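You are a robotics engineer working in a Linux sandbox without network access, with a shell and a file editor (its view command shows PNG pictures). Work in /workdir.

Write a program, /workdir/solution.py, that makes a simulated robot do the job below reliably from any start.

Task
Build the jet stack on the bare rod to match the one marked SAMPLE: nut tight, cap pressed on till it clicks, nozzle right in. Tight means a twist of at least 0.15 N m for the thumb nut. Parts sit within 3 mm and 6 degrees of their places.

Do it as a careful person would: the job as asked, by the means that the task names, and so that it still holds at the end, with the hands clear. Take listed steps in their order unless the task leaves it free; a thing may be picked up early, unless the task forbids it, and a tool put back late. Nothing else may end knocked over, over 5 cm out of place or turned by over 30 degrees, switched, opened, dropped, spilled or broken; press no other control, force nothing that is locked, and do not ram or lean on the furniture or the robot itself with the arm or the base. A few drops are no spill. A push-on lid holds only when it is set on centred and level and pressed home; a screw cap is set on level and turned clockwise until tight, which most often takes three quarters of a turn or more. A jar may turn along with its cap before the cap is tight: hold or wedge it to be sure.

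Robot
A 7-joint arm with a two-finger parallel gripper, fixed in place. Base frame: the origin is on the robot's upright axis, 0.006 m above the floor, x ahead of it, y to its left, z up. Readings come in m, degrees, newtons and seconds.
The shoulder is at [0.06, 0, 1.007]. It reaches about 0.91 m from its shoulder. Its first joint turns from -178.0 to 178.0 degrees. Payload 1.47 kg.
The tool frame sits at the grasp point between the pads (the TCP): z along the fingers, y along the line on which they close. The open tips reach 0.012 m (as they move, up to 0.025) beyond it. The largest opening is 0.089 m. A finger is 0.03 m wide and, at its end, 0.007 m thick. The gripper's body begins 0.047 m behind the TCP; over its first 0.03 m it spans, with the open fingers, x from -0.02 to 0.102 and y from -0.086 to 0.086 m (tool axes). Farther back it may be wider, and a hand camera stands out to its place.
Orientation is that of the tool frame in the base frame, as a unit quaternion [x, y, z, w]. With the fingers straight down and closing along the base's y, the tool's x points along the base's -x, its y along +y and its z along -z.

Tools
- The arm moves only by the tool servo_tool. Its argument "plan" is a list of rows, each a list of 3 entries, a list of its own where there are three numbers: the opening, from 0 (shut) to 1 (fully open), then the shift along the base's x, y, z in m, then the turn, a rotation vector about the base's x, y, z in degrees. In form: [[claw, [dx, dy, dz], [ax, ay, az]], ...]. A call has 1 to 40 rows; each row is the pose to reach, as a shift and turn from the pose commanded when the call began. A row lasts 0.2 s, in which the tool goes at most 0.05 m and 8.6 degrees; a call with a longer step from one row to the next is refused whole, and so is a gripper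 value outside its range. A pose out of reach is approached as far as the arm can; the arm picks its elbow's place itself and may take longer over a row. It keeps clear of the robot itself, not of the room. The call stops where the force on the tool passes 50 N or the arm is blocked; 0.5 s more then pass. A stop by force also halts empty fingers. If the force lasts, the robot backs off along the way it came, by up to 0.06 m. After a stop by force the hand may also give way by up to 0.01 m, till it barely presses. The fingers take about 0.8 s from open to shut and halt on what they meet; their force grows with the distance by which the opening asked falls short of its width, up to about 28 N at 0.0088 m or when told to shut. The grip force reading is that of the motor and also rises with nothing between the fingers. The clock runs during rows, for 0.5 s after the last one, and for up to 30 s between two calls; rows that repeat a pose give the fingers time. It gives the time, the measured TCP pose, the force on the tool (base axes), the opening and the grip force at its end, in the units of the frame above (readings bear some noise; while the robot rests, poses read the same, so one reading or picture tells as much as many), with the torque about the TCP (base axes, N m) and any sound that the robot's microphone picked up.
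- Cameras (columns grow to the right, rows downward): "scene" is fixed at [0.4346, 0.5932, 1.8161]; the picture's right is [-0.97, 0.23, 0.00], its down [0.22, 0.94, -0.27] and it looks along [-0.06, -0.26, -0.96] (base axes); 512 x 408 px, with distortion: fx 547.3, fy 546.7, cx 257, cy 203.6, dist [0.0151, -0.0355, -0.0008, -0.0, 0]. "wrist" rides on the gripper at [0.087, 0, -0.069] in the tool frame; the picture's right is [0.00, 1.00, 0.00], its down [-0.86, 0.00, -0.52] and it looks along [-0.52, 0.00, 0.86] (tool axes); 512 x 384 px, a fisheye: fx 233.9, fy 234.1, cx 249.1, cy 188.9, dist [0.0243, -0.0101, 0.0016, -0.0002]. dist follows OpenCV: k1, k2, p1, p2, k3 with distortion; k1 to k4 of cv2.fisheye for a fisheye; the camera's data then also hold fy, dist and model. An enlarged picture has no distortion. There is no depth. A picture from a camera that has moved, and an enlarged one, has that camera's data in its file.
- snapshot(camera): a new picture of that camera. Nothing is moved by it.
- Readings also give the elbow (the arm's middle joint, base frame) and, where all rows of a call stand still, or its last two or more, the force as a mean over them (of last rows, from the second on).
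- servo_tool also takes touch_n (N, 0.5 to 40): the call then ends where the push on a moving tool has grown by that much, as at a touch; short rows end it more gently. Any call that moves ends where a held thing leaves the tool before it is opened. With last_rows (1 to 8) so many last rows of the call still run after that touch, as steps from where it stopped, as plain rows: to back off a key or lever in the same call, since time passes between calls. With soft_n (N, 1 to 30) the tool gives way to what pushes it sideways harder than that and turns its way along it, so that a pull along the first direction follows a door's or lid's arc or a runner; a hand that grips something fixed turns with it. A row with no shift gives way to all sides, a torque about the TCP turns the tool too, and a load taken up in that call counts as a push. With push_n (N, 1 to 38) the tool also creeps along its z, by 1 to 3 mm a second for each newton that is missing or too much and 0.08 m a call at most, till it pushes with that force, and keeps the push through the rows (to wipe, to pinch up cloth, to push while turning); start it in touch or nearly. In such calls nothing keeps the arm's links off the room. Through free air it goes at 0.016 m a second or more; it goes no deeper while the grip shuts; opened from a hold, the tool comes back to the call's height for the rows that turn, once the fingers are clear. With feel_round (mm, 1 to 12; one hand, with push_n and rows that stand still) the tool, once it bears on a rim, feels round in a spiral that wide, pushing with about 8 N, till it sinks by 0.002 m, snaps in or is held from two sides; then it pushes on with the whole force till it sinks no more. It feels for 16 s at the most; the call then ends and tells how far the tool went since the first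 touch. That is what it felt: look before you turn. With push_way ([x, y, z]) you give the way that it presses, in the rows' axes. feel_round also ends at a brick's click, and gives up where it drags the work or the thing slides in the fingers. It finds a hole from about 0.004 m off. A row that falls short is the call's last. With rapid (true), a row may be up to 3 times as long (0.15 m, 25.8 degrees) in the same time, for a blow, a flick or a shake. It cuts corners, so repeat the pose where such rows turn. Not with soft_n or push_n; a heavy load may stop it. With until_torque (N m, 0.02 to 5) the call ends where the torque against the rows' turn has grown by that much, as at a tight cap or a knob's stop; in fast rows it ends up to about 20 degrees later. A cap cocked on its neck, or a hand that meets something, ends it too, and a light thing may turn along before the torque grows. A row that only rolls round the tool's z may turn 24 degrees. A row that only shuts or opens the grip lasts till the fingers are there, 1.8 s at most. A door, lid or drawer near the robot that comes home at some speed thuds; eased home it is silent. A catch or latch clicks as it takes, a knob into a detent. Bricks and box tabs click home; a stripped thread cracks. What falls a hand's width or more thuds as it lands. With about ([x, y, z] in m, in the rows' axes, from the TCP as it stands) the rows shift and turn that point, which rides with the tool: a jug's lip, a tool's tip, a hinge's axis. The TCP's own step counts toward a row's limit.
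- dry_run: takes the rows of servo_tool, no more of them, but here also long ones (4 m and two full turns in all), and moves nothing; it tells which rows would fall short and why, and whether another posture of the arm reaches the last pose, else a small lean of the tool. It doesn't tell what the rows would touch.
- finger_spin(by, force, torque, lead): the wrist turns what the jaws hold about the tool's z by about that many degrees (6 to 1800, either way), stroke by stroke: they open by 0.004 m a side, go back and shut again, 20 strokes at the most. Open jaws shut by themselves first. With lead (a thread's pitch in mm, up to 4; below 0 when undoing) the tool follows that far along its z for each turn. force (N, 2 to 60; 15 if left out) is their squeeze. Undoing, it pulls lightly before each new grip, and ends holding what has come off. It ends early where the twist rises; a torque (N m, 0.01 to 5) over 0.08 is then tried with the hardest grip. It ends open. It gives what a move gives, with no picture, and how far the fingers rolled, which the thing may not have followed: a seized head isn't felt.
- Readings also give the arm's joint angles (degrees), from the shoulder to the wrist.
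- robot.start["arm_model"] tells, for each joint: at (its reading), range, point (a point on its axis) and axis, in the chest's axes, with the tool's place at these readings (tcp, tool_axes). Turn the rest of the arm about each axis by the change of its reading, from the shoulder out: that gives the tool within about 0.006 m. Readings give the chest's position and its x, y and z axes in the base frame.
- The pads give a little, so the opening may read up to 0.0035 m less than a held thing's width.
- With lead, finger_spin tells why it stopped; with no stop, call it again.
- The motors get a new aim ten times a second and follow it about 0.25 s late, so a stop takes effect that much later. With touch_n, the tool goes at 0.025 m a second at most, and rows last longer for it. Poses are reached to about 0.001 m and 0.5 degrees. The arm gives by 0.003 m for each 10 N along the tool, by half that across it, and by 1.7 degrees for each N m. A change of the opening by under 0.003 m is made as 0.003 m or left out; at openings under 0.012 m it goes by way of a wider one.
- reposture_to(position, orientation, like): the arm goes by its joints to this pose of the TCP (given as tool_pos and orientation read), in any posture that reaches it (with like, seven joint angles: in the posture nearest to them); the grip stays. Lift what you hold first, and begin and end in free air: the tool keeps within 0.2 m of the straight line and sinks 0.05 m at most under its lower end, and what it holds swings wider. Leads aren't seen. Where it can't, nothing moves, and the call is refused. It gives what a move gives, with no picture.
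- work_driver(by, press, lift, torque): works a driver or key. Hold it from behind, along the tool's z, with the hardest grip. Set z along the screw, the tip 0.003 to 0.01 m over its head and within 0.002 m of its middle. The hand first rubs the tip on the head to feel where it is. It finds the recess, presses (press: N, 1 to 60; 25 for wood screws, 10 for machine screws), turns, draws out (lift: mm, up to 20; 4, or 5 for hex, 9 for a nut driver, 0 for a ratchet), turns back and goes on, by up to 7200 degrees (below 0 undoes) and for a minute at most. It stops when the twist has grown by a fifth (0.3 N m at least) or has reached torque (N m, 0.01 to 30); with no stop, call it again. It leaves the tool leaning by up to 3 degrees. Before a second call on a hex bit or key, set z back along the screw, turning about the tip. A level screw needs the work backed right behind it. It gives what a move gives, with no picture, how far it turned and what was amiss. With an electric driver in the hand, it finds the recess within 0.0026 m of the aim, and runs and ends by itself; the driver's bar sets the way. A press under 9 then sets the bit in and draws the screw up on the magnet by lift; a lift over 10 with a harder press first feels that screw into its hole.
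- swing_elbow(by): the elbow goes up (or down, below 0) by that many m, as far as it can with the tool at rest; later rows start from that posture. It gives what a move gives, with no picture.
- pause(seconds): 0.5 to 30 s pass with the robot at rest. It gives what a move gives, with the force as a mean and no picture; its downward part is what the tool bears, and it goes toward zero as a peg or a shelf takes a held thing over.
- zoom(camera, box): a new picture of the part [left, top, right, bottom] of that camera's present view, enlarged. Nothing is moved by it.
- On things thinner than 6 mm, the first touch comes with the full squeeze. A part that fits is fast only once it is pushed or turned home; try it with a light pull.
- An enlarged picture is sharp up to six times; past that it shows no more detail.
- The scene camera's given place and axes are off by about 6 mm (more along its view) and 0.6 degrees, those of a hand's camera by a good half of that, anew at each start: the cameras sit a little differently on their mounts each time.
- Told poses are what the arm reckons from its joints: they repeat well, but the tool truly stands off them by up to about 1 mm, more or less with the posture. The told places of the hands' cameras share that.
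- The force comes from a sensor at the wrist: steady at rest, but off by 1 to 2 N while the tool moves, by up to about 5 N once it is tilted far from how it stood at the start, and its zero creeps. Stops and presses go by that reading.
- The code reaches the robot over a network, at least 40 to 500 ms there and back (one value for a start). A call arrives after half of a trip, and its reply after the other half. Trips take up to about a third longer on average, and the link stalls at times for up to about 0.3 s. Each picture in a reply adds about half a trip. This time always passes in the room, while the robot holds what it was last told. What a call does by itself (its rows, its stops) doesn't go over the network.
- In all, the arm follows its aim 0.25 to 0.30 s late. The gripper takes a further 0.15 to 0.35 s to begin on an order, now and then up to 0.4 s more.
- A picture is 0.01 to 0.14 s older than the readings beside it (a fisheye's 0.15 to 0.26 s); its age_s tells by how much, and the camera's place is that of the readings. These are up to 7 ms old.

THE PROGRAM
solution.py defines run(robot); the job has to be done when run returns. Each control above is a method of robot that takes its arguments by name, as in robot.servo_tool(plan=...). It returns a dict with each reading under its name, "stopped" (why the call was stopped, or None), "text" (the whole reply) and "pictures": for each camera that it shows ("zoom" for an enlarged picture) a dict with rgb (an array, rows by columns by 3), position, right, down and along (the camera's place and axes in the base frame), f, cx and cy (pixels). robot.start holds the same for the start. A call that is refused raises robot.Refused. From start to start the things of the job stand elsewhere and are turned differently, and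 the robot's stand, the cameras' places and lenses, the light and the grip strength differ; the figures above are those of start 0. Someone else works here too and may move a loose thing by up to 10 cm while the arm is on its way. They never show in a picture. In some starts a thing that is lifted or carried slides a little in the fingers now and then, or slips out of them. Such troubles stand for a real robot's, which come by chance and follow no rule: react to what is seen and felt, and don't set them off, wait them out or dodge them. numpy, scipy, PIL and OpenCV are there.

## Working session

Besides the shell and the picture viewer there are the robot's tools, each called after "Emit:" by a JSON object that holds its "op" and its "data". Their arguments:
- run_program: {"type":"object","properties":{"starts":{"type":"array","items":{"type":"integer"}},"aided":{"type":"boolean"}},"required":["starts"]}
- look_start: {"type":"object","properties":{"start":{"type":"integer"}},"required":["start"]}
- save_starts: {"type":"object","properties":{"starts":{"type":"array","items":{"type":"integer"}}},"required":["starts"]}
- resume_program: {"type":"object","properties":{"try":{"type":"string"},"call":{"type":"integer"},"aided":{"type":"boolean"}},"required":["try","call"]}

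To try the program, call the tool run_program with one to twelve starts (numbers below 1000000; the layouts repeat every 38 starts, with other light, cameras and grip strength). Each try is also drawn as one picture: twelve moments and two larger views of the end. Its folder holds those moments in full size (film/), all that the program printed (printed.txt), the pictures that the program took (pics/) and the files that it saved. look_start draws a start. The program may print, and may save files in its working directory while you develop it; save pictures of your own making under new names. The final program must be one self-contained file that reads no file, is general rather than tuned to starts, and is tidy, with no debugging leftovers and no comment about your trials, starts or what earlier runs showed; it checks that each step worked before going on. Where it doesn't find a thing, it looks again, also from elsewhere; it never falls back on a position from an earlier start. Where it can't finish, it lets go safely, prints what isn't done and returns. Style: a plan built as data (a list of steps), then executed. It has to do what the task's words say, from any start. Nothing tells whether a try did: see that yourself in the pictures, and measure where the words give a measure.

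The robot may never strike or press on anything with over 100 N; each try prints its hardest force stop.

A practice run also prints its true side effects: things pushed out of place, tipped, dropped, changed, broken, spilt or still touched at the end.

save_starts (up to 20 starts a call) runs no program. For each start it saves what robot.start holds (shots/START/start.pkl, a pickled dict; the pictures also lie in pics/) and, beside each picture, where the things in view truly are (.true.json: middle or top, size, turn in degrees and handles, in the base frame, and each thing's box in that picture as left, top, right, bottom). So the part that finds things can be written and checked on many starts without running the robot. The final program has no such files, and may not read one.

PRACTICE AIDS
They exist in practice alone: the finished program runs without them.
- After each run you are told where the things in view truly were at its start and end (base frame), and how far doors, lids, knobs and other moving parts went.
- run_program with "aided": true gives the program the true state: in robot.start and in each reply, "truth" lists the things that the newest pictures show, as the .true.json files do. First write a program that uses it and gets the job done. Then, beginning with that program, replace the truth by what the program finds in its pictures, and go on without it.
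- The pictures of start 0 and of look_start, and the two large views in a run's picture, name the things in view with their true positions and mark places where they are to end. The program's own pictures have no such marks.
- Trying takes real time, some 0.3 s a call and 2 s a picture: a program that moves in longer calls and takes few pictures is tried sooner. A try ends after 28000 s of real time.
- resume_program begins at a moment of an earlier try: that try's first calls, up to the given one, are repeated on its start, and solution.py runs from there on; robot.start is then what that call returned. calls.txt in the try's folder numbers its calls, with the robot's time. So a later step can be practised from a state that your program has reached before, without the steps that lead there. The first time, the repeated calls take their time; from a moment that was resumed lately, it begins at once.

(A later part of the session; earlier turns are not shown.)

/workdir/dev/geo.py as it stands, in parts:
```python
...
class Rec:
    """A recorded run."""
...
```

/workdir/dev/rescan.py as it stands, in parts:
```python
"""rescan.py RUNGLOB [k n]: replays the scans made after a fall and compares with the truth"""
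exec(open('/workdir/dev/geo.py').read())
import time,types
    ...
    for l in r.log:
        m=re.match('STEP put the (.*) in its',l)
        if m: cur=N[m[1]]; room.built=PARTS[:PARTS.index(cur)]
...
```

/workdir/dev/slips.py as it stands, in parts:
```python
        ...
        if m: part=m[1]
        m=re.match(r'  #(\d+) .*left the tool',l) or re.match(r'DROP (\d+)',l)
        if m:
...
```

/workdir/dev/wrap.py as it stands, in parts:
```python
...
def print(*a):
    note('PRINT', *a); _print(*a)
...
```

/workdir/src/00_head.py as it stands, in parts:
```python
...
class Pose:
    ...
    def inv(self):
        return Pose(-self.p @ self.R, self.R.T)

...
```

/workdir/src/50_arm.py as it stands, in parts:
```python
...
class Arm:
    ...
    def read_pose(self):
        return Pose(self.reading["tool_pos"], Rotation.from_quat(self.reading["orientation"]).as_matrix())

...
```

Emit:
{"op": "run_program", "data": {"starts": [46,47,48,49,50,51,52,53,54,55,56,57], "aided": false}}

```text
start 46: the program ran to its end; ended at 764 s after 372 calls; force stops 0; side effects: none; picture: runs/032_start46/film.png
truly, at the start (base frame, m): splash ring middle [0.242, 0.419, 0.738], turned -168.0 degrees; widest chimney middle [0.312, 0.49, 0.749], turned 129.0 degrees; widest skirt middle [0.597, 0.052, 0.743], turned 177.0 degrees; wide chimney middle [0.727, 0.034, 0.747], turned -90.0 degrees; wide skirt middle [0.366, 0.168, 0.743], turned 5.0 degrees; narrow chimney middle [0.492, 0.139, 0.746], turned 176.0 degrees; narrow skirt middle [0.598, 0.224, 0.743], turned 11.0 degrees; narrowest chimney middle [0.494, 0.028, 0.745], turned -3.0 degrees; narrowest skirt middle [0.344, 0.385, 0.74], turned -105.0 degrees; ejector nozzle middle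 [0.646, 0.173, 0.741], turned -55.0 degrees; thumb nut middle [0.675, -0.025, 0.74], turned -122.0 degrees; cold cap middle [0.818, 0.05, 0.74], turned 95.0 degrees
truly, at the end (base frame, m): splash ring middle [0.485, 0.268, 0.768], turned 166.0 degrees; widest chimney middle [0.484, 0.268, 0.779], turned 91.0 degrees; widest skirt middle [0.484, 0.268, 0.796], turned -145.0 degrees; wide chimney middle [0.485, 0.268, 0.814], turned -33.0 degrees; wide skirt middle [0.484, 0.268, 0.829], turned -18.0 degrees; narrow chimney middle [0.485, 0.268, 0.846], turned -178.0 degrees; narrow skirt middle [0.484, 0.268, 0.86], turned 22.0 degrees; narrowest chimney middle [0.485, 0.268, 0.876], turned 30.0 degrees; narrowest skirt middle [0.484, 0.268, 0.886], turned -133.0 degrees; ejector nozzle middle [0.525, 0.229, 0.751], turned 153.0 degrees; cold cap middle [0.484, 0.268, 0.916], turned 147.0 degrees
Could not put the widest skirt in its place: it slipped out of the fingers
The stack is built: nut tight, cap clicked on, nozzle right in.

start 47: the program ran to its end; ended at 1073 s after 495 calls; force stops 0; side effects: none; picture: runs/032_start47/film.png
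truly, at the start (base frame, m): splash ring middle [0.262, 0.326, 0.749], turned 114.0 degrees; widest chimney middle [0.282, 0.234, 0.76], turned -72.0 degrees; widest skirt middle [0.51, -0.131, 0.754], turned 56.0 degrees; wide chimney middle [0.518, -0.022, 0.758], turned -135.0 degrees; wide skirt middle [0.511, 0.213, 0.754], turned 95.0 degrees; narrow chimney middle [0.209, 0.541, 0.757], turned 116.0 degrees; narrow skirt middle [0.561, 0.317, 0.754], turned 50.0 degrees; narrowest chimney middle [0.621, 0.068, 0.756], turned -86.0 degrees; narrowest skirt middle [0.348, 0.526, 0.751], turned -37.0 degrees; ejector nozzle middle [0.631, 0.207, 0.752], turned -81.0 degrees; thumb nut middle [0.434, 0.103, 0.75], turned -82.0 degrees; cold cap middle [0.56, 0.087, 0.751], turned 9.0 degrees
truly, at the end (base frame, m): splash ring middle [0.418, 0.28, 0.779], turned 116.0 degrees; widest chimney middle [0.418, 0.28, 0.79], turned -24.0 degrees; widest skirt middle [0.417, 0.28, 0.807], turned 116.0 degrees; wide chimney middle [0.418, 0.281, 0.825], turned -92.0 degrees; wide skirt middle [0.418, 0.281, 0.84], turned 104.0 degrees; narrow chimney middle [0.418, 0.281, 0.857], turned 84.0 degrees; narrow skirt middle [0.418, 0.281, 0.871], turned 93.0 degrees; narrowest chimney middle [0.418, 0.281, 0.887], turned -47.0 degrees; narrowest skirt middle [0.418, 0.281, 0.897], turned -69.0 degrees; ejector nozzle middle [0.448, 0.233, 0.761], turned 124.0 degrees; cold cap middle [0.418, 0.281, 0.927], turned 38.0 degrees
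Could not put the narrow chimney in its place: it slipped out of the fingers
Could not put the thumb nut in its place: it slipped out of the fingers
Could not put the thumb nut in its place: the thumb nut is not where it was
Could not put the ejector nozzle in its place: the ejector nozzle is not in the fingers
The stack is built: nut tight, cap clicked on, nozzle right in.

start 48: the program ran to its end; ended at 828 s after 403 calls; force stops 0; side effects: none; picture: runs/032_start48/film.png
truly, at the start (base frame, m): splash ring middle [0.647, 0.14, 0.736], turned 30.0 degrees; widest chimney middle [0.485, -0.024, 0.747], turned 52.0 degrees; widest skirt middle [0.422, -0.306, 0.741], turned 119.0 degrees; wide chimney middle [0.565, -0.344, 0.745], turned 36.0 degrees; wide skirt middle [0.603, 0.035, 0.741], turned -54.0 degrees; narrow chimney middle [0.627, -0.077, 0.744], turned -22.0 degrees; narrow skirt middle [0.411, -0.177, 0.741], turned -77.0 degrees; narrowest chimney middle [0.37, -0.417, 0.743], turned 61.0 degrees; narrowest skirt middle [0.477, 0.134, 0.738], turned 168.0 degrees; ejector nozzle middle [0.693, -0.26, 0.739], turned -95.0 degrees; thumb nut middle [0.545, -0.445, 0.738], turned -150.0 degrees; cold cap middle [0.606, -0.546, 0.738], turned -97.0 degrees
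truly, at the end (base frame, m): splash ring middle [0.567, -0.162, 0.766], turned -2.0 degrees; widest chimney middle [0.567, -0.161, 0.777], turned 65.0 degrees; widest skirt middle [0.567, -0.162, 0.794], turned 160.0 degrees; wide chimney middle [0.567, -0.162, 0.812], turned 64.0 degrees; wide skirt middle [0.567, -0.161, 0.827], turned -85.0 degrees; narrow chimney middle [0.567, -0.161, 0.844], turned -44.0 degrees; narrow skirt middle [0.567, -0.161, 0.858], turned -68.0 degrees; narrowest chimney middle [0.567, -0.161, 0.874], turned 99.0 degrees; narrowest skirt middle [0.567, -0.161, 0.884], turned 131.0 degrees; ejector nozzle middle [0.56, -0.218, 0.748], turned 54.0 degrees; cold cap middle [0.566, -0.161, 0.914], turned -39.0 degrees
Could not put the widest skirt in its place: the widest skirt is not where it was
The stack is built: nut tight, cap clicked on, nozzle right in.

start 49: the program ran to its end; ended at 970 s after 499 calls; force stops 0; side effects: none; picture: runs/032_start49/film.png
truly, at the start (base frame, m): splash ring middle [0.577, 0.123, 0.737], turned -2.0 degrees; widest chimney middle [0.624, 0.32, 0.748], turned 130.0 degrees; widest skirt middle [0.683, -0.303, 0.742], turned 154.0 degrees; wide chimney middle [0.569, -0.24, 0.746], turned 127.0 degrees; wide skirt middle [0.593, 0.232, 0.742], turned 68.0 degrees; narrow chimney middle [0.501, -0.203, 0.745], turned -147.0 degrees; narrow skirt middle [0.547, 0.021, 0.742], turned -121.0 degrees; narrowest chimney middle [0.524, -0.427, 0.744], turned 135.0 degrees; narrowest skirt middle [0.691, -0.124, 0.739], turned -102.0 degrees; ejector nozzle middle [0.788, -0.06, 0.74], turned -78.0 degrees; thumb nut middle [0.586, -0.3, 0.738], turned -40.0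 degrees; cold cap middle [0.646, -0.203, 0.739], turned -59.0 degrees
truly, at the end (base frame, m): splash ring middle [0.649, 0.009, 0.767], turned 0.0 degrees; widest chimney middle [0.648, 0.009, 0.778], turned 92.0 degrees; widest skirt middle [0.648, 0.009, 0.795], turned 166.0 degrees; wide chimney middle [0.648, 0.009, 0.813], turned 164.0 degrees; wide skirt middle [0.648, 0.009, 0.828], turned 45.0 degrees; narrow chimney middle [0.648, 0.009, 0.845], turned -100.0 degrees; narrow skirt middle [0.648, 0.008, 0.859], turned -123.0 degrees; narrowest chimney middle [0.648, 0.009, 0.875], turned -173.0 degrees; narrowest skirt middle [0.648, 0.009, 0.885], turned -89.0 degrees; ejector nozzle middle [0.65, -0.048, 0.749], turned -90.0 degrees; cold cap middle [0.648, 0.009, 0.915], turned -38.0 degrees
Could not put the splash ring in its place: it slipped out of the fingers
Could not put the ejector nozzle in its place: it slipped out of the fingers
The stack is built: nut tight, cap clicked on, nozzle right in.

start 50: the program ran to its end; ended at 943 s after 479 calls; force stops 0; side effects: none; picture: runs/032_start50/film.png
truly, at the start (base frame, m): splash ring middle [0.066, 0.643, 0.746], turned 30.0 degrees; widest chimney middle [0.179, 0.596, 0.757], turned -152.0 degrees; widest skirt middle [0.357, 0.332, 0.751], turned 72.0 degrees; wide chimney middle [0.268, 0.43, 0.755], turned -108.0 degrees; wide skirt middle [0.213, 0.496, 0.751], turned -21.0 degrees; narrow chimney middle [0.432, 0.421, 0.754], turned -66.0 degrees; narrow skirt middle [0.616, 0.241, 0.751], turned -54.0 degrees; narrowest chimney middle [0.678, 0.381, 0.753], turned -14.0 degrees; narrowest skirt middle [0.414, 0.642, 0.748], turned 109.0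 degrees; ejector nozzle middle [0.453, 0.526, 0.749], turned -73.0 degrees; thumb nut middle [0.431, 0.283, 0.747], turned 92.0 degrees; cold cap middle [0.631, 0.304, 0.748], turned -78.0 degrees
truly, at the end (base frame, m): splash ring middle [0.356, 0.485, 0.776], turned -31.0 degrees; widest chimney middle [0.356, 0.485, 0.787], turned -178.0 degrees; widest skirt middle [0.355, 0.485, 0.804], turned 100.0 degrees; wide chimney middle [0.355, 0.485, 0.822], turned -104.0 degrees; wide skirt middle [0.356, 0.485, 0.837], turned -36.0 degrees; narrow chimney middle [0.355, 0.485, 0.854], turned -157.0 degrees; narrow skirt middle [0.355, 0.485, 0.868], turned -16.0 degrees; narrowest chimney middle [0.355, 0.485, 0.884], turned 11.0 degrees; narrowest skirt middle [0.356, 0.484, 0.894], turned 94.0 degrees; ejector nozzle middle [0.401, 0.451, 0.758], turned 108.0 degrees; cold cap middle [0.356, 0.484, 0.924], turned -44.0 degrees
Looking again: the camera does not see enough
Could not put the narrow chimney in its place: the narrow chimney is not in the fingers
Could not put the narrow chimney in its place: it slipped out of the fingers
The stack is built: nut tight, cap clicked on, nozzle right in.

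start 51: the program ran to its end; ended at 1068 s after 418 calls; force stops 0; side effects: none; picture: runs/032_start51/film.png
truly, at the start (base frame, m): splash ring middle [0.277, 0.528, 0.741], turned 158.0 degrees; widest chimney middle [0.329, 0.325, 0.752], turned 39.0 degrees; widest skirt middle [0.639, 0.362, 0.746], turned -109.0 degrees; wide chimney middle [0.657, 0.035, 0.75], turned 70.0 degrees; wide skirt middle [0.436, 0.187, 0.746], turned -92.0 degrees; narrow chimney middle [0.387, 0.26, 0.749], turned 117.0 degrees; narrow skirt middle [0.548, 0.002, 0.746], turned 177.0 degrees; narrowest chimney middle [0.403, 0.317, 0.748], turned 180.0 degrees; narrowest skirt middle [0.43, 0.633, 0.743], turned -96.0 degrees; ejector nozzle middle [0.733, 0.168, 0.744], turned -28.0 degrees; thumb nut middle [0.531, 0.069, 0.743], turned -135.0 degrees; cold cap middle [0.673, -0.056, 0.743], turned 116.0 degrees
truly, at the end (base frame, m): splash ring middle [0.528, 0.265, 0.771], turned 114.0 degrees; widest chimney middle [0.527, 0.265, 0.782], turned 36.0 degrees; widest skirt middle [0.527, 0.265, 0.799], turned -172.0 degrees; wide chimney middle [0.528, 0.265, 0.817], turned 90.0 degrees; wide skirt middle [0.527, 0.265, 0.832], turned -101.0 degrees; narrow chimney middle [0.528, 0.265, 0.849], turned 144.0 degrees; narrow skirt middle [0.527, 0.265, 0.863], turned -151.0 degrees; narrowest chimney middle [0.528, 0.265, 0.879], turned 161.0 degrees; narrowest skirt middle [0.527, 0.265, 0.889], turned -151.0 degrees; ejector nozzle middle [0.556, 0.217, 0.753], turned 131.0 degrees; cold cap middle [0.527, 0.265, 0.919], turned 157.0 degrees
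Could not put the narrowest skirt in its place: the narrowest skirt is not where it was
The stack is built: nut tight, cap clicked on, nozzle right in.

start 52: the program ran to its end; ended at 755 s after 354 calls; force stops 0; side effects: none; picture: runs/032_start52/film.png
truly, at the start (base frame, m): splash ring middle [0.445, 0.404, 0.738], turned 167.0 degrees; widest chimney middle [0.697, 0.395, 0.749], turned -82.0 degrees; widest skirt middle [0.588, 0.106, 0.743], turned 146.0 degrees; wide chimney middle [0.715, 0.302, 0.747], turned 95.0 degrees; wide skirt middle [0.461, 0.221, 0.743], turned -58.0 degrees; narrow chimney middle [0.616, 0.218, 0.746], turned 162.0 degrees; narrow skirt middle [0.771, 0.068, 0.743], turned -132.0 degrees; narrowest chimney middle [0.527, 0.196, 0.745], turned -37.0 degrees; narrowest skirt middle [0.318, 0.424, 0.74], turned 141.0 degrees; ejector nozzle middle [0.663, 0.176, 0.741], turned -35.0 degrees; thumb nut middle [0.69, 0.108, 0.739], turned 126.0 degrees; cold cap middle [0.751, 0.154, 0.74], turned -53.0 degrees
truly, at the end (base frame, m): splash ring middle [0.573, 0.312, 0.768], turned 4.0 degrees; widest chimney middle [0.572, 0.312, 0.779], turned -60.0 degrees; widest skirt middle [0.572, 0.312, 0.796], turned 134.0 degrees; wide chimney middle [0.572, 0.312, 0.814], turned 117.0 degrees; wide skirt middle [0.573, 0.312, 0.829], turned -76.0 degrees; narrow chimney middle [0.572, 0.311, 0.846], turned 155.0 degrees; narrow skirt middle [0.572, 0.311, 0.859], turned -85.0 degrees; narrowest chimney middle [0.572, 0.311, 0.875], turned -10.0 degrees; narrowest skirt middle [0.572, 0.312, 0.885], turned 115.0 degrees; ejector nozzle middle [0.606, 0.267, 0.75], turned 142.0 degrees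; cold cap middle [0.572, 0.312, 0.916], turned -33.0 degrees
Could not put the cold cap in its place: the cold cap is not where it was
The stack is built: nut tight, cap clicked on, nozzle right in.

start 53: the program ran to its end; ended at 787 s after 353 calls; force stops 0; side effects: none; picture: runs/032_start53/film.png
truly, at the start (base frame, m): splash ring middle [0.22, 0.306, 0.745], turned 103.0 degrees; widest chimney middle [0.209, 0.476, 0.756], turned -108.0 degrees; widest skirt middle [0.367, 0.215, 0.75], turned -149.0 degrees; wide chimney middle [0.523, 0.4, 0.754], turned 65.0 degrees; wide skirt middle [0.051, 0.392, 0.75], turned -163.0 degrees; narrow chimney middle [0.304, 0.261, 0.753], turned 148.0 degrees; narrow skirt middle [0.341, 0.387, 0.75], turned -145.0 degrees; narrowest chimney middle [0.527, 0.31, 0.752], turned -81.0 degrees; narrowest skirt middle [0.477, 0.268, 0.747], turned -57.0 degrees; ejector nozzle middle [0.6, 0.297, 0.748], turned -50.0 degrees; thumb nut middle [0.648, 0.18, 0.747], turned -73.0 degrees; cold cap middle [0.548, 0.105, 0.747], turned -158.0 degrees
truly, at the end (base frame, m): splash ring middle [0.418, 0.316, 0.775], turned 130.0 degrees; widest chimney middle [0.418, 0.315, 0.786], turned -135.0 degrees; widest skirt middle [0.418, 0.316, 0.803], turned -162.0 degrees; wide chimney middle [0.418, 0.316, 0.821], turned 88.0 degrees; wide skirt middle [0.418, 0.316, 0.836], turned 135.0 degrees; narrow chimney middle [0.418, 0.316, 0.853], turned 165.0 degrees; narrow skirt middle [0.418, 0.315, 0.867], turned -164.0 degrees; narrowest chimney middle [0.418, 0.315, 0.883], turned -79.0 degrees; narrowest skirt middle [0.418, 0.315, 0.893], turned -50.0 degrees; ejector nozzle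 middle [0.465, 0.285, 0.758], turned 160.0 degrees; cold cap middle [0.418, 0.315, 0.923], turned -126.0 degrees
The stack is built: nut tight, cap clicked on, nozzle right in.

start 54: the program ran to its end; ended at 774 s after 368 calls; force stops 0; side effects: none; picture: runs/032_start54/film.png
truly, at the start (base frame, m): splash ring middle [0.276, 0.414, 0.74], turned -83.0 degrees; widest chimney middle [0.31, 0.544, 0.751], turned 153.0 degrees; widest skirt middle [0.624, 0.317, 0.745], turned 52.0 degrees; wide chimney middle [0.764, 0.212, 0.749], turned 2.0 degrees; wide skirt middle [0.313, 0.313, 0.745], turned -89.0 degrees; narrow chimney middle [0.482, 0.428, 0.748], turned -33.0 degrees; narrow skirt middle [0.571, 0.096, 0.745], turned -112.0 degrees; narrowest chimney middle [0.545, 0.418, 0.747], turned 29.0 degrees; narrowest skirt middle [0.558, 0.356, 0.742], turned -16.0 degrees; ejector nozzle middle [0.487, 0.241, 0.743], turned -62.0 degrees; thumb nut middle [0.472, 0.06, 0.741], turned 120.0 degrees; cold cap middle [0.626, 0.15, 0.742], turned -55.0 degrees
truly, at the end (base frame, m): splash ring middle [0.448, 0.331, 0.77], turned -105.0 degrees; widest chimney middle [0.448, 0.331, 0.781], turned 86.0 degrees; widest skirt middle [0.448, 0.331, 0.798], turned 89.0 degrees; wide chimney middle [0.448, 0.331, 0.816], turned 60.0 degrees; wide skirt middle [0.448, 0.331, 0.831], turned -112.0 degrees; narrow chimney middle [0.448, 0.331, 0.848], turned -40.0 degrees; narrow skirt middle [0.448, 0.331, 0.862], turned -75.0 degrees; narrowest chimney middle [0.448, 0.331, 0.878], turned 47.0 degrees; narrowest skirt middle [0.448, 0.331, 0.888], turned -3.0 degrees; ejector nozzle middle [0.489, 0.293, 0.752],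 turned 156.0 degrees; cold cap middle [0.447, 0.331, 0.918], turned -34.0 degrees
The stack is built: nut tight, cap clicked on, nozzle right in.

start 55: the program ran to its end; ended at 810 s after 331 calls; force stops 0; side effects: js skirt1 on the floor; picture: runs/032_start55/film.png
truly, at the start (base frame, m): splash ring middle [0.308, 0.38, 0.743], turned -4.0 degrees; widest chimney middle [0.621, 0.438, 0.754], turned -58.0 degrees; widest skirt middle [0.726, 0.159, 0.748], turned -158.0 degrees; wide chimney middle [0.528, 0.238, 0.752], turned -61.0 degrees; wide skirt middle [0.181, 0.449, 0.748], turned -104.0 degrees; narrow chimney middle [0.228, 0.5, 0.751], turned 35.0 degrees; narrow skirt middle [0.622, 0.119, 0.748], turned -3.0 degrees; narrowest chimney middle [0.478, 0.467, 0.75], turned 97.0 degrees; narrowest skirt middle [0.588, 0.333, 0.745], turned 105.0 degrees; ejector nozzle middle [0.644, 0.358, 0.746], turned -37.0 degrees; thumb nut middle [0.671, 0.032, 0.744], turned 96.0 degrees; cold cap middle [0.579, 0.204, 0.745], turned -115.0 degrees
truly, at the end (base frame, m): splash ring middle [0.48, 0.358, 0.773], turned 1.0 degrees; widest chimney middle [0.48, 0.357, 0.784], turned -23.0 degrees; widest skirt middle [0.48, 0.358, 0.801], turned -103.0 degrees; wide chimney middle [0.48, 0.358, 0.819], turned -65.0 degrees; narrow chimney middle [0.228, 0.5, 0.751], turned 35.0 degrees; narrow skirt middle [0.622, 0.119, 0.748], turned -3.0 degrees; narrowest chimney middle [0.478, 0.467, 0.75], turned 97.0 degrees; narrowest skirt middle [0.588, 0.333, 0.745], turned 105.0 degrees; ejector nozzle middle [0.644, 0.358, 0.746], turned -37.0 degrees; thumb nut middle [0.671, 0.032, 0.744], turned 96.0 degrees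; cold cap middle [0.579, 0.204, 0.745], turned -115.0 degrees
Could not put the wide skirt in its place: it slipped out of the fingers
Could not put the wide skirt in its place: the wide skirt is not to be seen
Not done: put the wide skirt in its place; put the narrow chimney in its place; put the narrow skirt in its place; put the narrowest chimney in its place; put the narrowest skirt in its place; put the thumb nut in its place; tighten the thumb nut; put the cold cap in its place; press the cold cap on till it clicks; put the ejector nozzle in its place; push the ejector nozzle right in; take the hand clear

start 56: the program ran to its end; ended at 924 s after 377 calls; force stops 0; side effects: none; picture: runs/032_start56/film.png
truly, at the start (base frame, m): splash ring middle [0.168, 0.671, 0.746], turned 100.0 degrees; widest chimney middle [0.246, 0.534, 0.757], turned 97.0 degrees; widest skirt middle [0.329, 0.317, 0.751], turned 176.0 degrees; wide chimney middle [0.619, 0.377, 0.755], turned 168.0 degrees; wide skirt middle [0.054, 0.591, 0.751], turned 81.0 degrees; narrow chimney middle [0.31, 0.485, 0.754], turned -120.0 degrees; narrow skirt middle [0.452, 0.214, 0.751], turned -71.0 degrees; narrowest chimney middle [0.684, 0.088, 0.753], turned 3.0 degrees; narrowest skirt middle [0.287, 0.429, 0.748], turned 103.0 degrees; ejector nozzle middle [0.543, 0.325, 0.749], turned -59.0 degrees; thumb nut middle [0.575, 0.141, 0.747], turned 54.0 degrees; cold cap middle [0.533, 0.495, 0.748], turned -166.0 degrees
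truly, at the end (base frame, m): splash ring middle [0.405, 0.439, 0.776], turned -133.0 degrees; widest chimney middle [0.405, 0.438, 0.787], turned 69.0 degrees; widest skirt middle [0.405, 0.438, 0.804], turned 138.0 degrees; wide chimney middle [0.406, 0.439, 0.822], turned -160.0 degrees; wide skirt middle [0.405, 0.438, 0.837], turned 42.0 degrees; narrow chimney middle [0.405, 0.439, 0.854], turned -133.0 degrees; narrow skirt middle [0.405, 0.438, 0.868], turned -49.0 degrees; narrowest chimney middle [0.406, 0.439, 0.884], turned 49.0 degrees; narrowest skirt middle [0.405, 0.438, 0.894], turned 80.0 degrees; ejector nozzle middle [0.45, 0.403, 0.758], turned 158.0 degrees; cold cap middle [0.405, 0.438, 0.924], turned -158.0 degrees
Could not put the splash ring in its place: the splash ring is not in the fingers
The stack is built: nut tight, cap clicked on, nozzle right in.

start 57: the program ran to its end; ended at 948 s after 390 calls; force stops 0; side effects: none; picture: runs/032_start57/film.png
truly, at the start (base frame, m): splash ring middle [0.303, 0.519, 0.751], turned 94.0 degrees; widest chimney middle [0.546, 0.587, 0.762], turned 5.0 degrees; widest skirt middle [0.509, 0.461, 0.756], turned 19.0 degrees; wide chimney middle [0.548, 0.353, 0.76], turned -96.0 degrees; wide skirt middle [0.145, 0.582, 0.756], turned -166.0 degrees; narrow chimney middle [0.364, 0.475, 0.759], turned -145.0 degrees; narrow skirt middle [0.438, 0.409, 0.756], turned 135.0 degrees; narrowest chimney middle [0.345, 0.633, 0.758], turned 145.0 degrees; narrowest skirt middle [0.234, 0.635, 0.753], turned 32.0 degrees; ejector nozzle middle [0.618, 0.486, 0.754], turned -42.0 degrees; thumb nut middle [0.593, 0.227, 0.752], turned 35.0 degrees; cold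 cap middle [0.696, 0.289, 0.753], turned 48.0 degrees
truly, at the end (base frame, m): splash ring middle [0.417, 0.543, 0.781], turned 101.0 degrees; widest chimney middle [0.417, 0.543, 0.792], turned 17.0 degrees; widest skirt middle [0.417, 0.543, 0.809], turned 7.0 degrees; wide chimney middle [0.417, 0.543, 0.827], turned -108.0 degrees; wide skirt middle [0.417, 0.543, 0.842], turned 152.0 degrees; narrow chimney middle [0.417, 0.543, 0.859], turned -161.0 degrees; narrow skirt middle [0.417, 0.543, 0.873], turned -119.0 degrees; narrowest chimney middle [0.417, 0.543, 0.889], turned 122.0 degrees; narrowest skirt middle [0.417, 0.543, 0.899], turned -6.0 degrees; ejector nozzle middle [0.462, 0.508, 0.763], turned 111.0 degrees; cold cap middle [0.417, 0.542, 0.929], turned 90.0 degrees
The stack is built: nut tight, cap clicked on, nozzle right in.
```

```bash
cd /workdir && W=230 dev/lg 032_start55 'STEP put the wide skirt' | head -50; cat dev/geo.py; ls runs/032_start55 runs/032_start55/film
```

```text
STEP put the wide skirt in its place
MARK 133 133
 #134 {rows: 19, d: [-324.0, 114.2, -80.2]} t 275.2 p [181.9 451.9 812.8] F [0.2 0.2 0.1] w 56.7 0.2 
begin get at the wide skirt 2.2661 0.0263 33.0
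pick wide skirt 0.8182 [ 0.19 -0.8 0.33] lean 0.0
 #137 {rows: 1, d: [0.3, -1.2, 0.0]} t 278.2 p [182.4 450.9 813.1] F [ 0.4 0.1 -0.1] w 56.7 0.0 
 #138 {touch_n: 3.0, rows: 13, d: [0.0, 0.0, -48.0]} t 281.6 p [182.6 450.7 765.1] F [0.2 0.2 0. ] w 56.7 0.0 
 #139 {rows: 1, d: [0.0, 0.0, 0.0]} t 283.3 p [182.4 450.9 765.5] F [-0.1 0.7 1. ] w 48.7 22.5 
 #140 {rows: 4, d: [0.0, 0.0, 48.0]} t 284.9 p [182.4 449.8 813. ] F [ 0.1 -0.2 -0.4] w 48.7 22.4 
held wide skirt 0.8225 shift [-0.02 0.02 0.02] turn [ 0.11 -0.58 -0.02] w 48.7
 #143 {rows: 15, d: [298.9, -93.3, 151.5]} t 289.9 p [ 434.3 314.7 1010.3] F [-0.5 0.2 -0.1] w 40.0 0.0 {heard: thud} STOP stopped in row 12: the held thing left the tool
PRINT Could not put the wide skirt in its place: it slipped out of the fingers
 #145 {rows: 1, d: [0.0, 0.0, 0.0]} t 292.6 p [ 434.3 314.7 1010.3] F [-0.1 -0.3 -0.5] w 56.7 0.2 
STEP put the wide skirt in its place
MARK 145 145
 #146 {rows: 9, d: [45.4, -24.1, -52.7]} t 295.5 p [479.7 290.5 957.8] F [-0.5 0.3 -0.5] w 56.7 0.0 
on stand wide skirt 0.2288 [-4.57 -4.22 14.64] 0.6071
 #149 {rows: 22, d: [-38.0, 28.7, -4.3]} t 303.1 p [442.1 319.7 953.3] F [-0.3 -0.1 -0.3] w 56.7 0.2 
 #150 {rows: 18, d: [-29.6, 27.3, 3.8]} t 307.6 p [412.5 346.5 957.2] F [-0.2 -0.2 0.1] w 56.7 0.0 
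on stand wide skirt 0.2175 [ 6.22 -5.02 13.79] 0.1361
 #153 {rows: 4, d: [-13.8, -33.8, 80.9]} t 311.7 p [ 397.9 312.9 1038.1] F [-0.2 0.1 -0.4] w 56.7 0.0 
 ? narrowest chimney 0 0.3744
 ? narrowest skirt 0 0.7783
scan [93.34 44.76 0. ] narrowest skirt 0.7783 0.0
 ? narrowest chimney 0 0.8353
scan [-73.66 86.99 0. ] narrowest chimney 0.8353 0.0
 ? thumb nut 0 0.3615
 ? cold cap 0 0.709
scan [162.44 -60.82 0. ] cold cap 0.709 0.0
 ? ejector nozzle 90 0.7699
scan [122.13 100.43 0. ] ejector nozzle 0.7699 90.0
 ? narrow skirt 0 0.7935
 ? narrowest chimney 0 0.4068
scan [252.66 -93.45 0. ] narrow skirt 0.7935 0.0
 #161 {rows: 3, d: [35.2, 27.1, 0.1]} t 325.3 p [ 433.6 339.4 1037.6] F [ 0.1 0. -0.4] w 56.7 0.1 
 #164 {rows: 21, d: [136.7, -82.7, 9.2]} t 332.6 p [ 570.1 257.3 1047.3] F [-0.1 0.2 -0.1] w 56.7 0.1 
 #165 {rows: 21, d: [101.4, -125.4, -8.0]} t 337.6 p [ 671.6 131.8 1039.5] F [-0.3 0.2 0. ] w 56.7 0.0 
 #166 {rows: 2, d: [3.6, -6.6, -0.7]} t 338.8 p [ 675.2 125.4 1038.5] F [ 0. 0.2 -0.2] w 56.7 0.0 
 ? thumb nut 0 0.7184
scan [ 353.84 -127.6 0. ] thumb nut 0.7184 0.0
 #170 {rows: 22, d: [-154.9, 243.4, -2.6]} t 348.1 p [ 520.5 369.5 1035.6] F [-0.3 0.2 -0.5] w 56.7 0.0 
 #171 {rows: 22, d: [-259.1, 138.2, 1.6]} t 353.3 p [ 261.1 506.8 1037.5] F [-0.2 0.3 0. ] w 56.7 0.0 
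 #172 {rows: 5, d: [-52.6, 8.9, 0.4]} t 355.2 p [ 208.9 515.7 1037.9] F [ 0.1 0.2 -0.5] w 56.7 0.1 
 ? narrow chimney 0 0.7507
scan [-285.8 -52.6 0. ] narrow chimney 0.7507 0.0
scan [-566.06 -21.89 -0. ] wide skirt 0.2709 53.1937
 #177 reposture_to {} t 377.5 p [ 450.4 488.3 1038.2] F [-0.4 -0.1 -0.2] w 56.7 0.1 
 #178 {rows: 2, d: [-1.4, 0.7, -0.2]} t 378.8 p [ 447.9 489.4 1038. ] F [-0.3 0.4 -0.3] w 56.7 0.0 
 #181 {rows: 5, d: [54.2, -114.9, -31.8]} t 382.6 p [ 501.6 374.5 1005.8] F [-0.4 0.1 -0.3] w 56.7 0.0 
 #184 {rows: 9, d: [-247.2, 167.7, 0.1]} t 387.3 p [ 254.4 542.2 1006.5] F [-0.3 0.1 -0.1] w 56.7 0.1 
import pickle,glob,sys
for f in sorted(glob.glob('/workdir/src/*.py')): exec(compile(open(f).read(),f,'exec'))
def note(*a): a and print(*[round(float(x),3) if isinstance(x,(float,np.floating)) else x for x in a])
np.set_printoptions(precision=2,suppress=True,linewidth=170)
CORR=Pose().nudged(np.array([-1.24,.55,5.44,.12,1.31,-.33])*1e-3)
try: CORR=Pose().nudged(np.load('/workdir/dev/corr0.npy'))
except Exception: pass
def V(r,n): return View(pickle.load(open(glob.glob(f'/workdir/runs/{r:03d}_*/{n}.pkl')[0],'rb')),CORR)
def draw(v,shape,pose,gap=None,k=1):
    P,_=shape.edges(pose.inv(v.pose.p),gap or 9*v.pixel_size(pose.p)); im=cv2.resize(v.rgb[:,:,::-1].astype(np.uint8),None,fx=k,fy=k,interpolation=cv2.INTER_CUBIC)
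    for u in (v.project(pose(P))+.5)*k-.5: cv2.circle(im,tuple(np.round(np.clip(u,-99,9999)*16).astype(int)),10,(0,255,0),-1,cv2.LINE_AA,4)
    return im[::-1,::-1].copy()
def sheet(ims,cols,name='a',S=None):
    if S: ims=[cv2.resize(i,(S,int(S*ims[0].shape[0]/ims[0].shape[1])),interpolation=cv2.INTER_AREA) for i in ims]
    ims=ims+[ims[0]*0]*(-len(ims)%cols); cv2.imwrite(f'/workdir/view/{name}.png',np.vstack([np.hstack(ims[i:i+cols]) for i in range(0,len(ims),cols)]))
def geofit(views,build,x0,free=None,blurs=(8,6,4,3,2,1.5,1,1,.8),handeye=False,jit=0.08):
    """build(x)->(shape,pose); x in mm. Each view may shift a little."""
    x=np.array(x0,float); free=list(range(len(x))) if free is None else free; nv=len(views); sh=np.zeros((nv,3)); he=np.r_[CORR.p,np.radians(rotvec(CORR.R))]*1e3
    def cam(i,sh,he): return (views[i].told@Pose().nudged(he*1e-3))+sh*1e-3
    for b in blurs:
        s,p=build(x); alt=[]
        for j in free:
            y=x.copy(); y[j]+=1e-4; alt.append(build(y))
        Js=[];rs=[];sup=[]
        for i,v in enumerate(views):
            v.pose=cam(i,sh[i],he)
            try: t=Trace(v,s,p,int(3*b))
            except Trouble: continue
            gap=max(5*v.pixel_size(p.p),.6*MM); eye=p.inv(v.pose.p)
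            allp=lambda s:np.vstack([bd.edges(eye,gap)[0] for bd in s.bodies])
            A=allp(s); D={tuple(a):k for k,a in enumerate(A)}; idx=[D[tuple(a)] for a in t.points]
            J=np.zeros((len(idx),len(free)+3*nv+6))
            for k,(s2,p2) in enumerate(alt):
                A2=allp(s2); A2=A2 if len(A2)==len(A) else A
                J[:,k]=((v.project(p2(A2[idx]))-t.pixels)*t.normals).sum(1)/1e-4
            for k in range(3): J[:,len(free)+3*i+k]=t.across(p,cam(i,sh[i]+np.eye(3)[k]*1e-3,he))/1e-3
            if handeye:
                for k in range(6): J[:,-6+k]=t.across(p,cam(i,sh[i],he+np.eye(6)[k]*1e-3))/1e-3
            r,w=t.nearest(np.zeros(len(idx)),b); sup.append(w.sum()/t.length.sum()); w=np.sqrt(w)/b/3
            Js.append(J*w[:,None]); rs.append(r*w)
        pr=np.r_[[0.01 if j<3 else (b>2.5)*20+.5 for j in free],np.ones(3*nv)/jit,np.ones(6)*.1]
        d=np.linalg.lstsq(np.vstack(Js+[np.diag(pr)]),np.r_[np.concatenate(rs),np.zeros(len(free)),-sh.ravel()/jit,np.zeros(6)],rcond=None)[0]
        x[free]+=d[:len(free)]; sh+=d[len(free):-6].reshape(-1,3); he+=d[-6:]
    for i,v in enumerate(views): v.pose=cam(i,sh[i],he)
    return x,sh,he,np.array(sup)
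import re,os
from PIL import Image
class Rec:
    """A recorded run."""
    def __init__(s,d):
        s.d=glob.glob(f'/workdir/runs/{d}')[0]; s.rec=pickle.load(open(s.d+'/rec.pkl','rb')); s.log=open(s.d+'/log.txt').read().splitlines()
        nums=lambda l:np.array([float(x) for x in re.findall(r'-?\d+\.?\d*(?:e-?\d+)?',l)])
        c=[nums(l) for l in s.log if l.startswith('calib')]
        s.num=dict(zip([i for i,r in enumerate(s.rec) if isinstance(r[2],dict) and r[2]['pictures']],sorted({int(f.split('_')[0]) for f in os.listdir(s.d+'/pics')})))
        s.corr=Pose(); s.start=s.reply(0); s.chain=Chain(s.start)
        s.mount=Pose((.0866,.00014,-.0696),Rotation.from_rotvec([-24.39,-24.38,87.6],degrees=True).as_matrix())
        if c:
            c=c[-1]; s.stand=Pose(c[:3]*MM,turn(Z,c[3])); s.corr=Pose().nudged(np.r_[c[4:7]*MM,np.radians(c[7:10])])
            r=[nums(l) for l in s.log if l.startswith('room ')][-1]
            s.room=Room(s.chain,s.stand,s.stand@Pose((-.15,.125,0)),r[-2],r[-1])
        s.truth={t['name']:t for t in s.rec[0][2].get('truth',[])}
    def reply(s,i):
        r=dict(s.rec[i][2]); r['pictures']={k:dict(v,rgb=np.array(Image.open(f'{s.d}/pics/{s.num[i]:03d}_{k}.png').convert('RGB'))) for k,v in r['pictures'].items()}; return r
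    def view(s,i):
        p=s.reply(i)['pictures']; v=View(p.get('zoom') or p.get('wrist'),s.corr); v.tool=v.told@s.mount.inv
        v.width=w=[r[2]['width'] for r in s.rec[:i+1] if isinstance(r[2],dict) and 'width' in r[2]][-1]
        v.screens.append(lambda P:behind_hand(v.tool,w,v.pose.p,P,0)); return v
    def tagged(s,tag):
        out=[];last=None
        for l in s.log:
            m=re.match(r'  #(\d+) (zoom|snapshot)',l)
            if m: last=int(m[1])
            elif l.startswith(tag): out.append((last,l[len(tag):].strip()))
        return out
def bgr(v): return v.rgb[::-1,::-1,::-1].astype(np.uint8).copy()
def label(im,t): cv2.putText(im,str(t),(4,22),0,0.7,(0,255,255),2); return im
def layout(s):
    """(arm, room) of a saved start, from the truth."""
    import types
    L=pickle.load(open('/workdir/dev/lay2.pkl','rb'))[s]; d=pickle.load(open(f'/workdir/shots/{s}/start.pkl','rb'))
    arm=Arm(types.SimpleNamespace(start=d)); st=Pose(L['p'],turn(Z,L['yaw'])); room=Room(arm.chain,st,st@Pose((-.15,.125,0)),-.216,.177)
    for p in PARTS:
        t=L['T'].get(p.name)
        if t: room.add(p,resting(p,np.r_[t['centre'][:2],st.p[2]],turn(Z,t['yaw'])@turn(Y,90) if p is NOZZLE else np.eye(3)))
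    return arm,room
runs/032_start55:
calls.txt
film
film.png
log.txt
pics
printed.txt
rec.pkl
solution.py
state.pkl

runs/032_start55/film:
00_0s.png
01_26s.png
02_58s.png
03_84s.png
04_117s.png
05_158s.png
06_212s.png
07_278s.png
08_353s.png
09_467s.png
10_650s.png
11_810s.png
```

View /workdir/runs/032_start55/film.png

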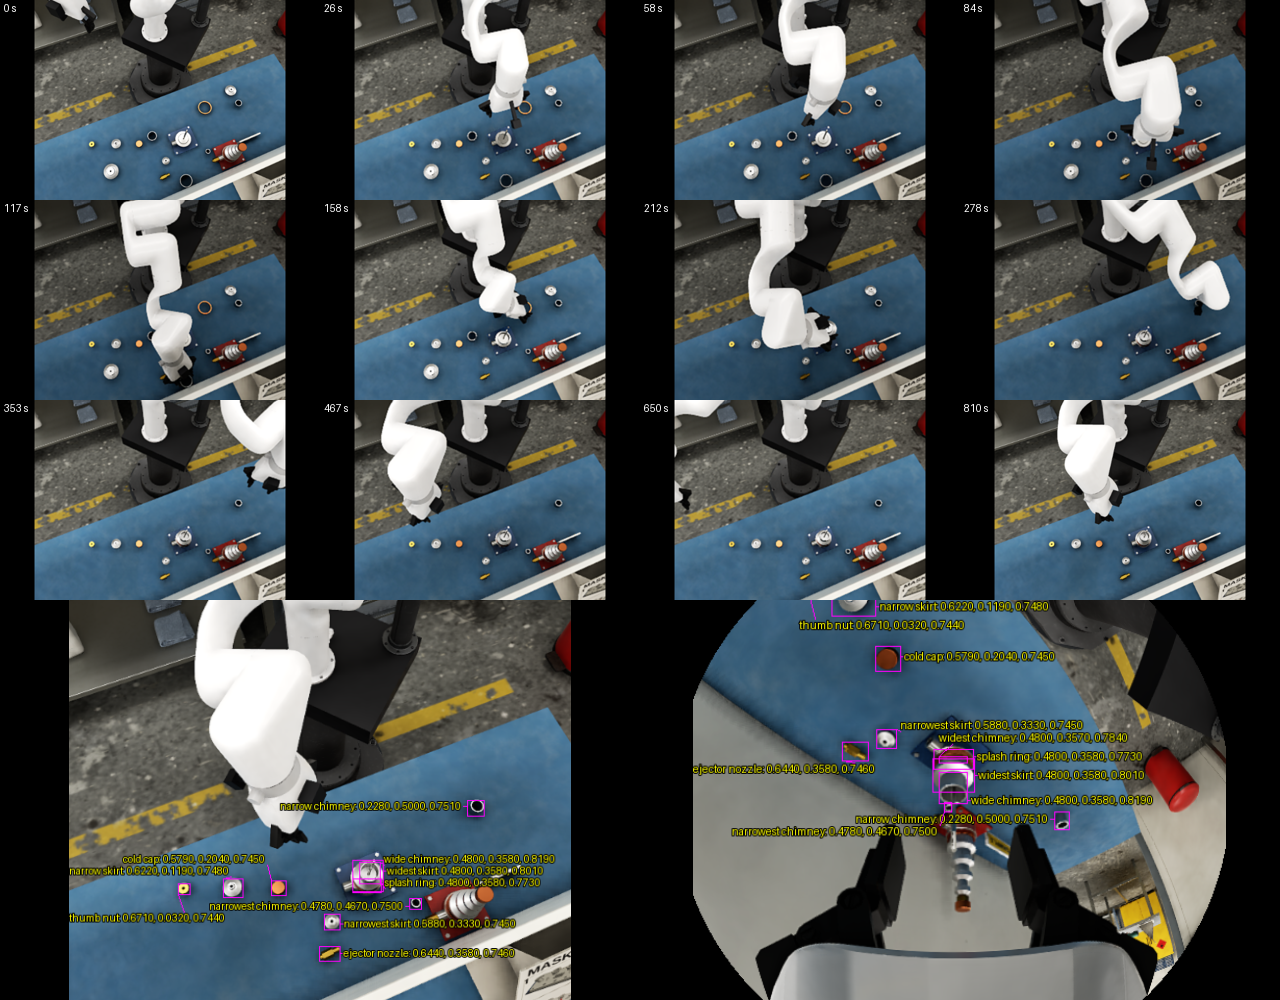

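```bash
cd /workdir && cat > /tmp/a.py <<'E'
exec(open('/workdir/dev/geo.py').read())
for d in sorted(glob.glob('/workdir/runs/0[23]*')):
    n=int(d[14:17])
    if n not in (26,27,28,32): continue
    try: r=Rec(d[14:])
    except Exception as e: continue
    part=None
    for k,l in enumerate(r.log):
        m=re.match('STEP put the (.*) in its',l)
        if m: part=m[1]
        m=re.match(r'  #(\d+) .*left the tool',l)
        if m:
            i=int(m[1]); a=r.rec[i][2]
            prev=[x[2] for x in r.rec[:i] if isinstance(x[2],dict) and 'tool_pos' in x[2]][-1]
            plan=r.rec[i][1].get('plan',[])
            P=r.stand.inv(np.array(prev['tool_pos'])+np.array([[0,0,0]]+[p[1] for p in plan]))*1e3
            found=[x for x in r.log[k:] if x.startswith('scan') and part in x and float(x.split()[-2])>.55][:1]
            print(d[14:],i,part,a['stopped'][:20],'of',len(plan),'from',P[0].round(),'to',P[-1].round(),'top',P[:,2].max().round(),'miny',P[:,1].min().round(),'stop',(r.stand.inv(a['tool_pos'])*1e3).round(),found and found[0][5:].replace(part,''))
            if 'start55' in d: print(P.round()); print(a['text'][:400])
E
OMP_NUM_THREADS=1 python /tmp/a.py
```

```text
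026_start19 276 cold cap stopped in row 6: th of 13 from [375. -28.  77.] to [ -1.   2. 229.] top 249.0 miny -28.0 stop [177.  22. 164.] [249.24  -0.08   0.  ]  0.7714 0.0
027_start18 144 wide chimney stopped in row 5: th of 5 from [213.  76.  33.] to [213.  76.  81.] top 81.0 miny 76.0 stop [213.  77.  82.] [204.81  89.03   0.  ]  0.8424 0.0
027_start18 243 narrow skirt stopped in row 6: th of 10 from [ 178. -150.   74.] to [  4.  -2. 224.] top 244.0 miny -150.0 stop [ 45. -69. 201.] [  73.33 -131.79    0.  ]  0.5928 142.0
027_start20 165 wide skirt stopped in row 6: th of 11 from [-132. -183.   77.] to [  2.  -1. 229.] top 249.0 miny -183.0 stop [-38. -80. 197.] [-100.13  -53.77    0.  ]  0.7809 0.0
027_start21 75 splash ring stopped in row 4: th of 14 from [-318.  -95.   75.] to [ -4.  -1. 227.] top 247.0 miny -95.0 stop [-208.  -46.  140.] [-267.35  -61.26    0.  ]  0.7982 0.0
027_start22 315 cold cap stopped in row 6: th of 10 from [163. -25.  74.] to [  0.  -0. 225.] top 245.0 miny -60.0 stop [ 34. -45. 213.] [73.33  2.48  0.  ]  0.7393 180.0
027_start23 163 narrow chimney stopped in row 5: th of 9 from [  -7. -136.   83.] to [ -5.   1. 235.] top 255.0 miny -136.0 stop [ -5. -99. 234.] [  -2.33 -111.15    0.  ]  0.7057 0.0
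027_start25 97 widest skirt stopped in row 4: th of 4 from [242.  32.  27.] to [242.  32.  75.] top 75.0 miny 32.0 stop [242.  32.  76.] [244.78  23.21   0.  ]  0.6894 0.0
027_start25 265 narrowest chimney stopped in row 7: th of 13 from [374. -51.  81.] to [ -2.  -3. 233.] top 233.0 miny -51.0 stop [156.  16. 179.] [193.63  -0.65   0.  ]  0.6368 90.0
027_start25 412 cold cap stopped in row 5: th of 5 from [217. -47.  26.] to [217. -47.  75.] top 75.0 miny -47.0 stop [217. -47.  71.] [217.   -46.14   0.  ]  0.8026 0.0
028_start21 364 thumb nut stopped in row 5: th of 5 from [ 392. -167.   29.] to [ 392. -167.   78.] top 78.0 miny -167.0 stop [ 392. -167.   78.] [ 390.02 -167.95    0.  ]  0.838 0.0
028_start21 492 ejector nozzle stopped in row 3: th of 3 from [119.  73.  78.] to [97.  0. 78.] top 79.0 miny 0.0 stop [97.  0. 78.] [82.38  0.04  0.  ]  0.862 90.0
028_start23 59 widest chimney stopped in row 5: th of 5 from [-236.  -73.   35.] to [-236.  -73.   83.] top 83.0 miny -73.0 stop [-236.  -74.   83.] [-227.24  -72.43    0.  ]  0.7528 0.0
028_start23 198 narrow chimney stopped in row 4: th of 9 from [  -7. -135.   83.] to [ -5.   1. 234.] top 254.0 miny -135.0 stop [  -5. -102.  198.] [  -3.17 -118.96    0.  ]  0.7084 0.0
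028_start23 269 narrowest chimney stopped in row 6: th of 10 from [231.  44.  81.] to [  0.   0. 233.] top 253.0 miny 0.0 stop [ 56.  27. 212.] [109.59  44.56   0.  ]  0.7359 0.0
028_start31 174 narrow skirt stopped in row 5: th of 5 from [96. 71. 26.] to [96. 71. 74.] top 74.0 miny 71.0 stop [97. 71. 73.] [99.63 70.21  0.  ]  0.8066 0.0
032_start46 100 widest skirt stopped in row 5: th of 15 from [227. -77.  76.] to [ -4.   0. 227.] top 290.0 miny -77.0 stop [229. -65. 211.] [246.77 -27.7    0.  ]  0.7939 0.0
032_start47 164 narrow chimney stopped in row 6: th of 13 from [-328.  -30.   82.] to [  5.  -0. 234.] top 254.0 miny -30.0 stop [-166.   23.  174.] [-237.71   10.41    0.  ]  0.7231 0.0
032_start47 298 thumb nut stopped in row 5: th of 5 from [158. -82.  28.] to [158. -82.  76.] top 76.0 miny -82.0 stop [158. -82.  76.] [188.49 -78.3    0.  ]  0.6981 0.0
032_start49 75 splash ring stopped in row 5: th of 5 from [-121.  -66.   27.] to [-121.  -66.   75.] top 75.0 miny -66.0 stop [-121.  -66.   75.] [-120.03  -69.36    0.  ]  0.8119 0.0
032_start49 457 ejector nozzle stopped in row 4: th of 4 from [212. -52.  29.] to [212. -52.  77.] top 77.0 miny -52.0 stop [212. -52.  77.] [176.81 -50.98   0.  ]  0.7864 90.0
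032_start50 207 narrow chimney the held thing left  of 0 from [163. -51.  82.] to [163. -51.  82.] top 82.0 miny -51.0 stop [ 22.  -5. 240.] [  2.59 -97.76   0.  ]  0.8655 90.0
032_start55 143 wide skirt stopped in row 12: t of 15 from [-287. -120.   77.] to [  3.  -0. 228.] top 290.0 miny -120.0 stop [ -6. -63. 274.] []
[[-287. -120.   77.]
 [-257. -108.   94.]
 [-228.  -98.  112.]
 [-199.  -91.  132.]
 [-170.  -85.  152.]
 [-142.  -82.  173.]
 [-115.  -81.  195.]
 [ -88.  -82.  218.]
 [ -62.  -85.  242.]
 [ -38.  -91.  266.]
 [ -14.  -99.  290.]
 [  -9.  -73.  278.]
 [  -4.  -48.  264.]
 [  -0.  -23.  247.]
 [   3.   -0.  228.]
 [   3.   -0.  228.]]
t: 289.9
tool_pos: [0.4343, 0.3147, 1.0103]
orientation: [0.902, -0.327, -0.264, -0.093]
wrist_force: [-0.5, 0.2, -0.1]
moment: [-0.02, -0.06, -0.01]
width: 0.04
finger_force: 0.0
joint angles: [18.0, 11.3, 9.0, 99.0, 27.9, 84.7, 60.5]
elbow: [0.161, 0.041, 1.284]
joints allow a turn about the tool's z of: [110.0, -240.0]
chest position: [-0.0003, 0.0, 1.0071]
chest axes: [[1.0, -0.0001, 0.0], [0.
```

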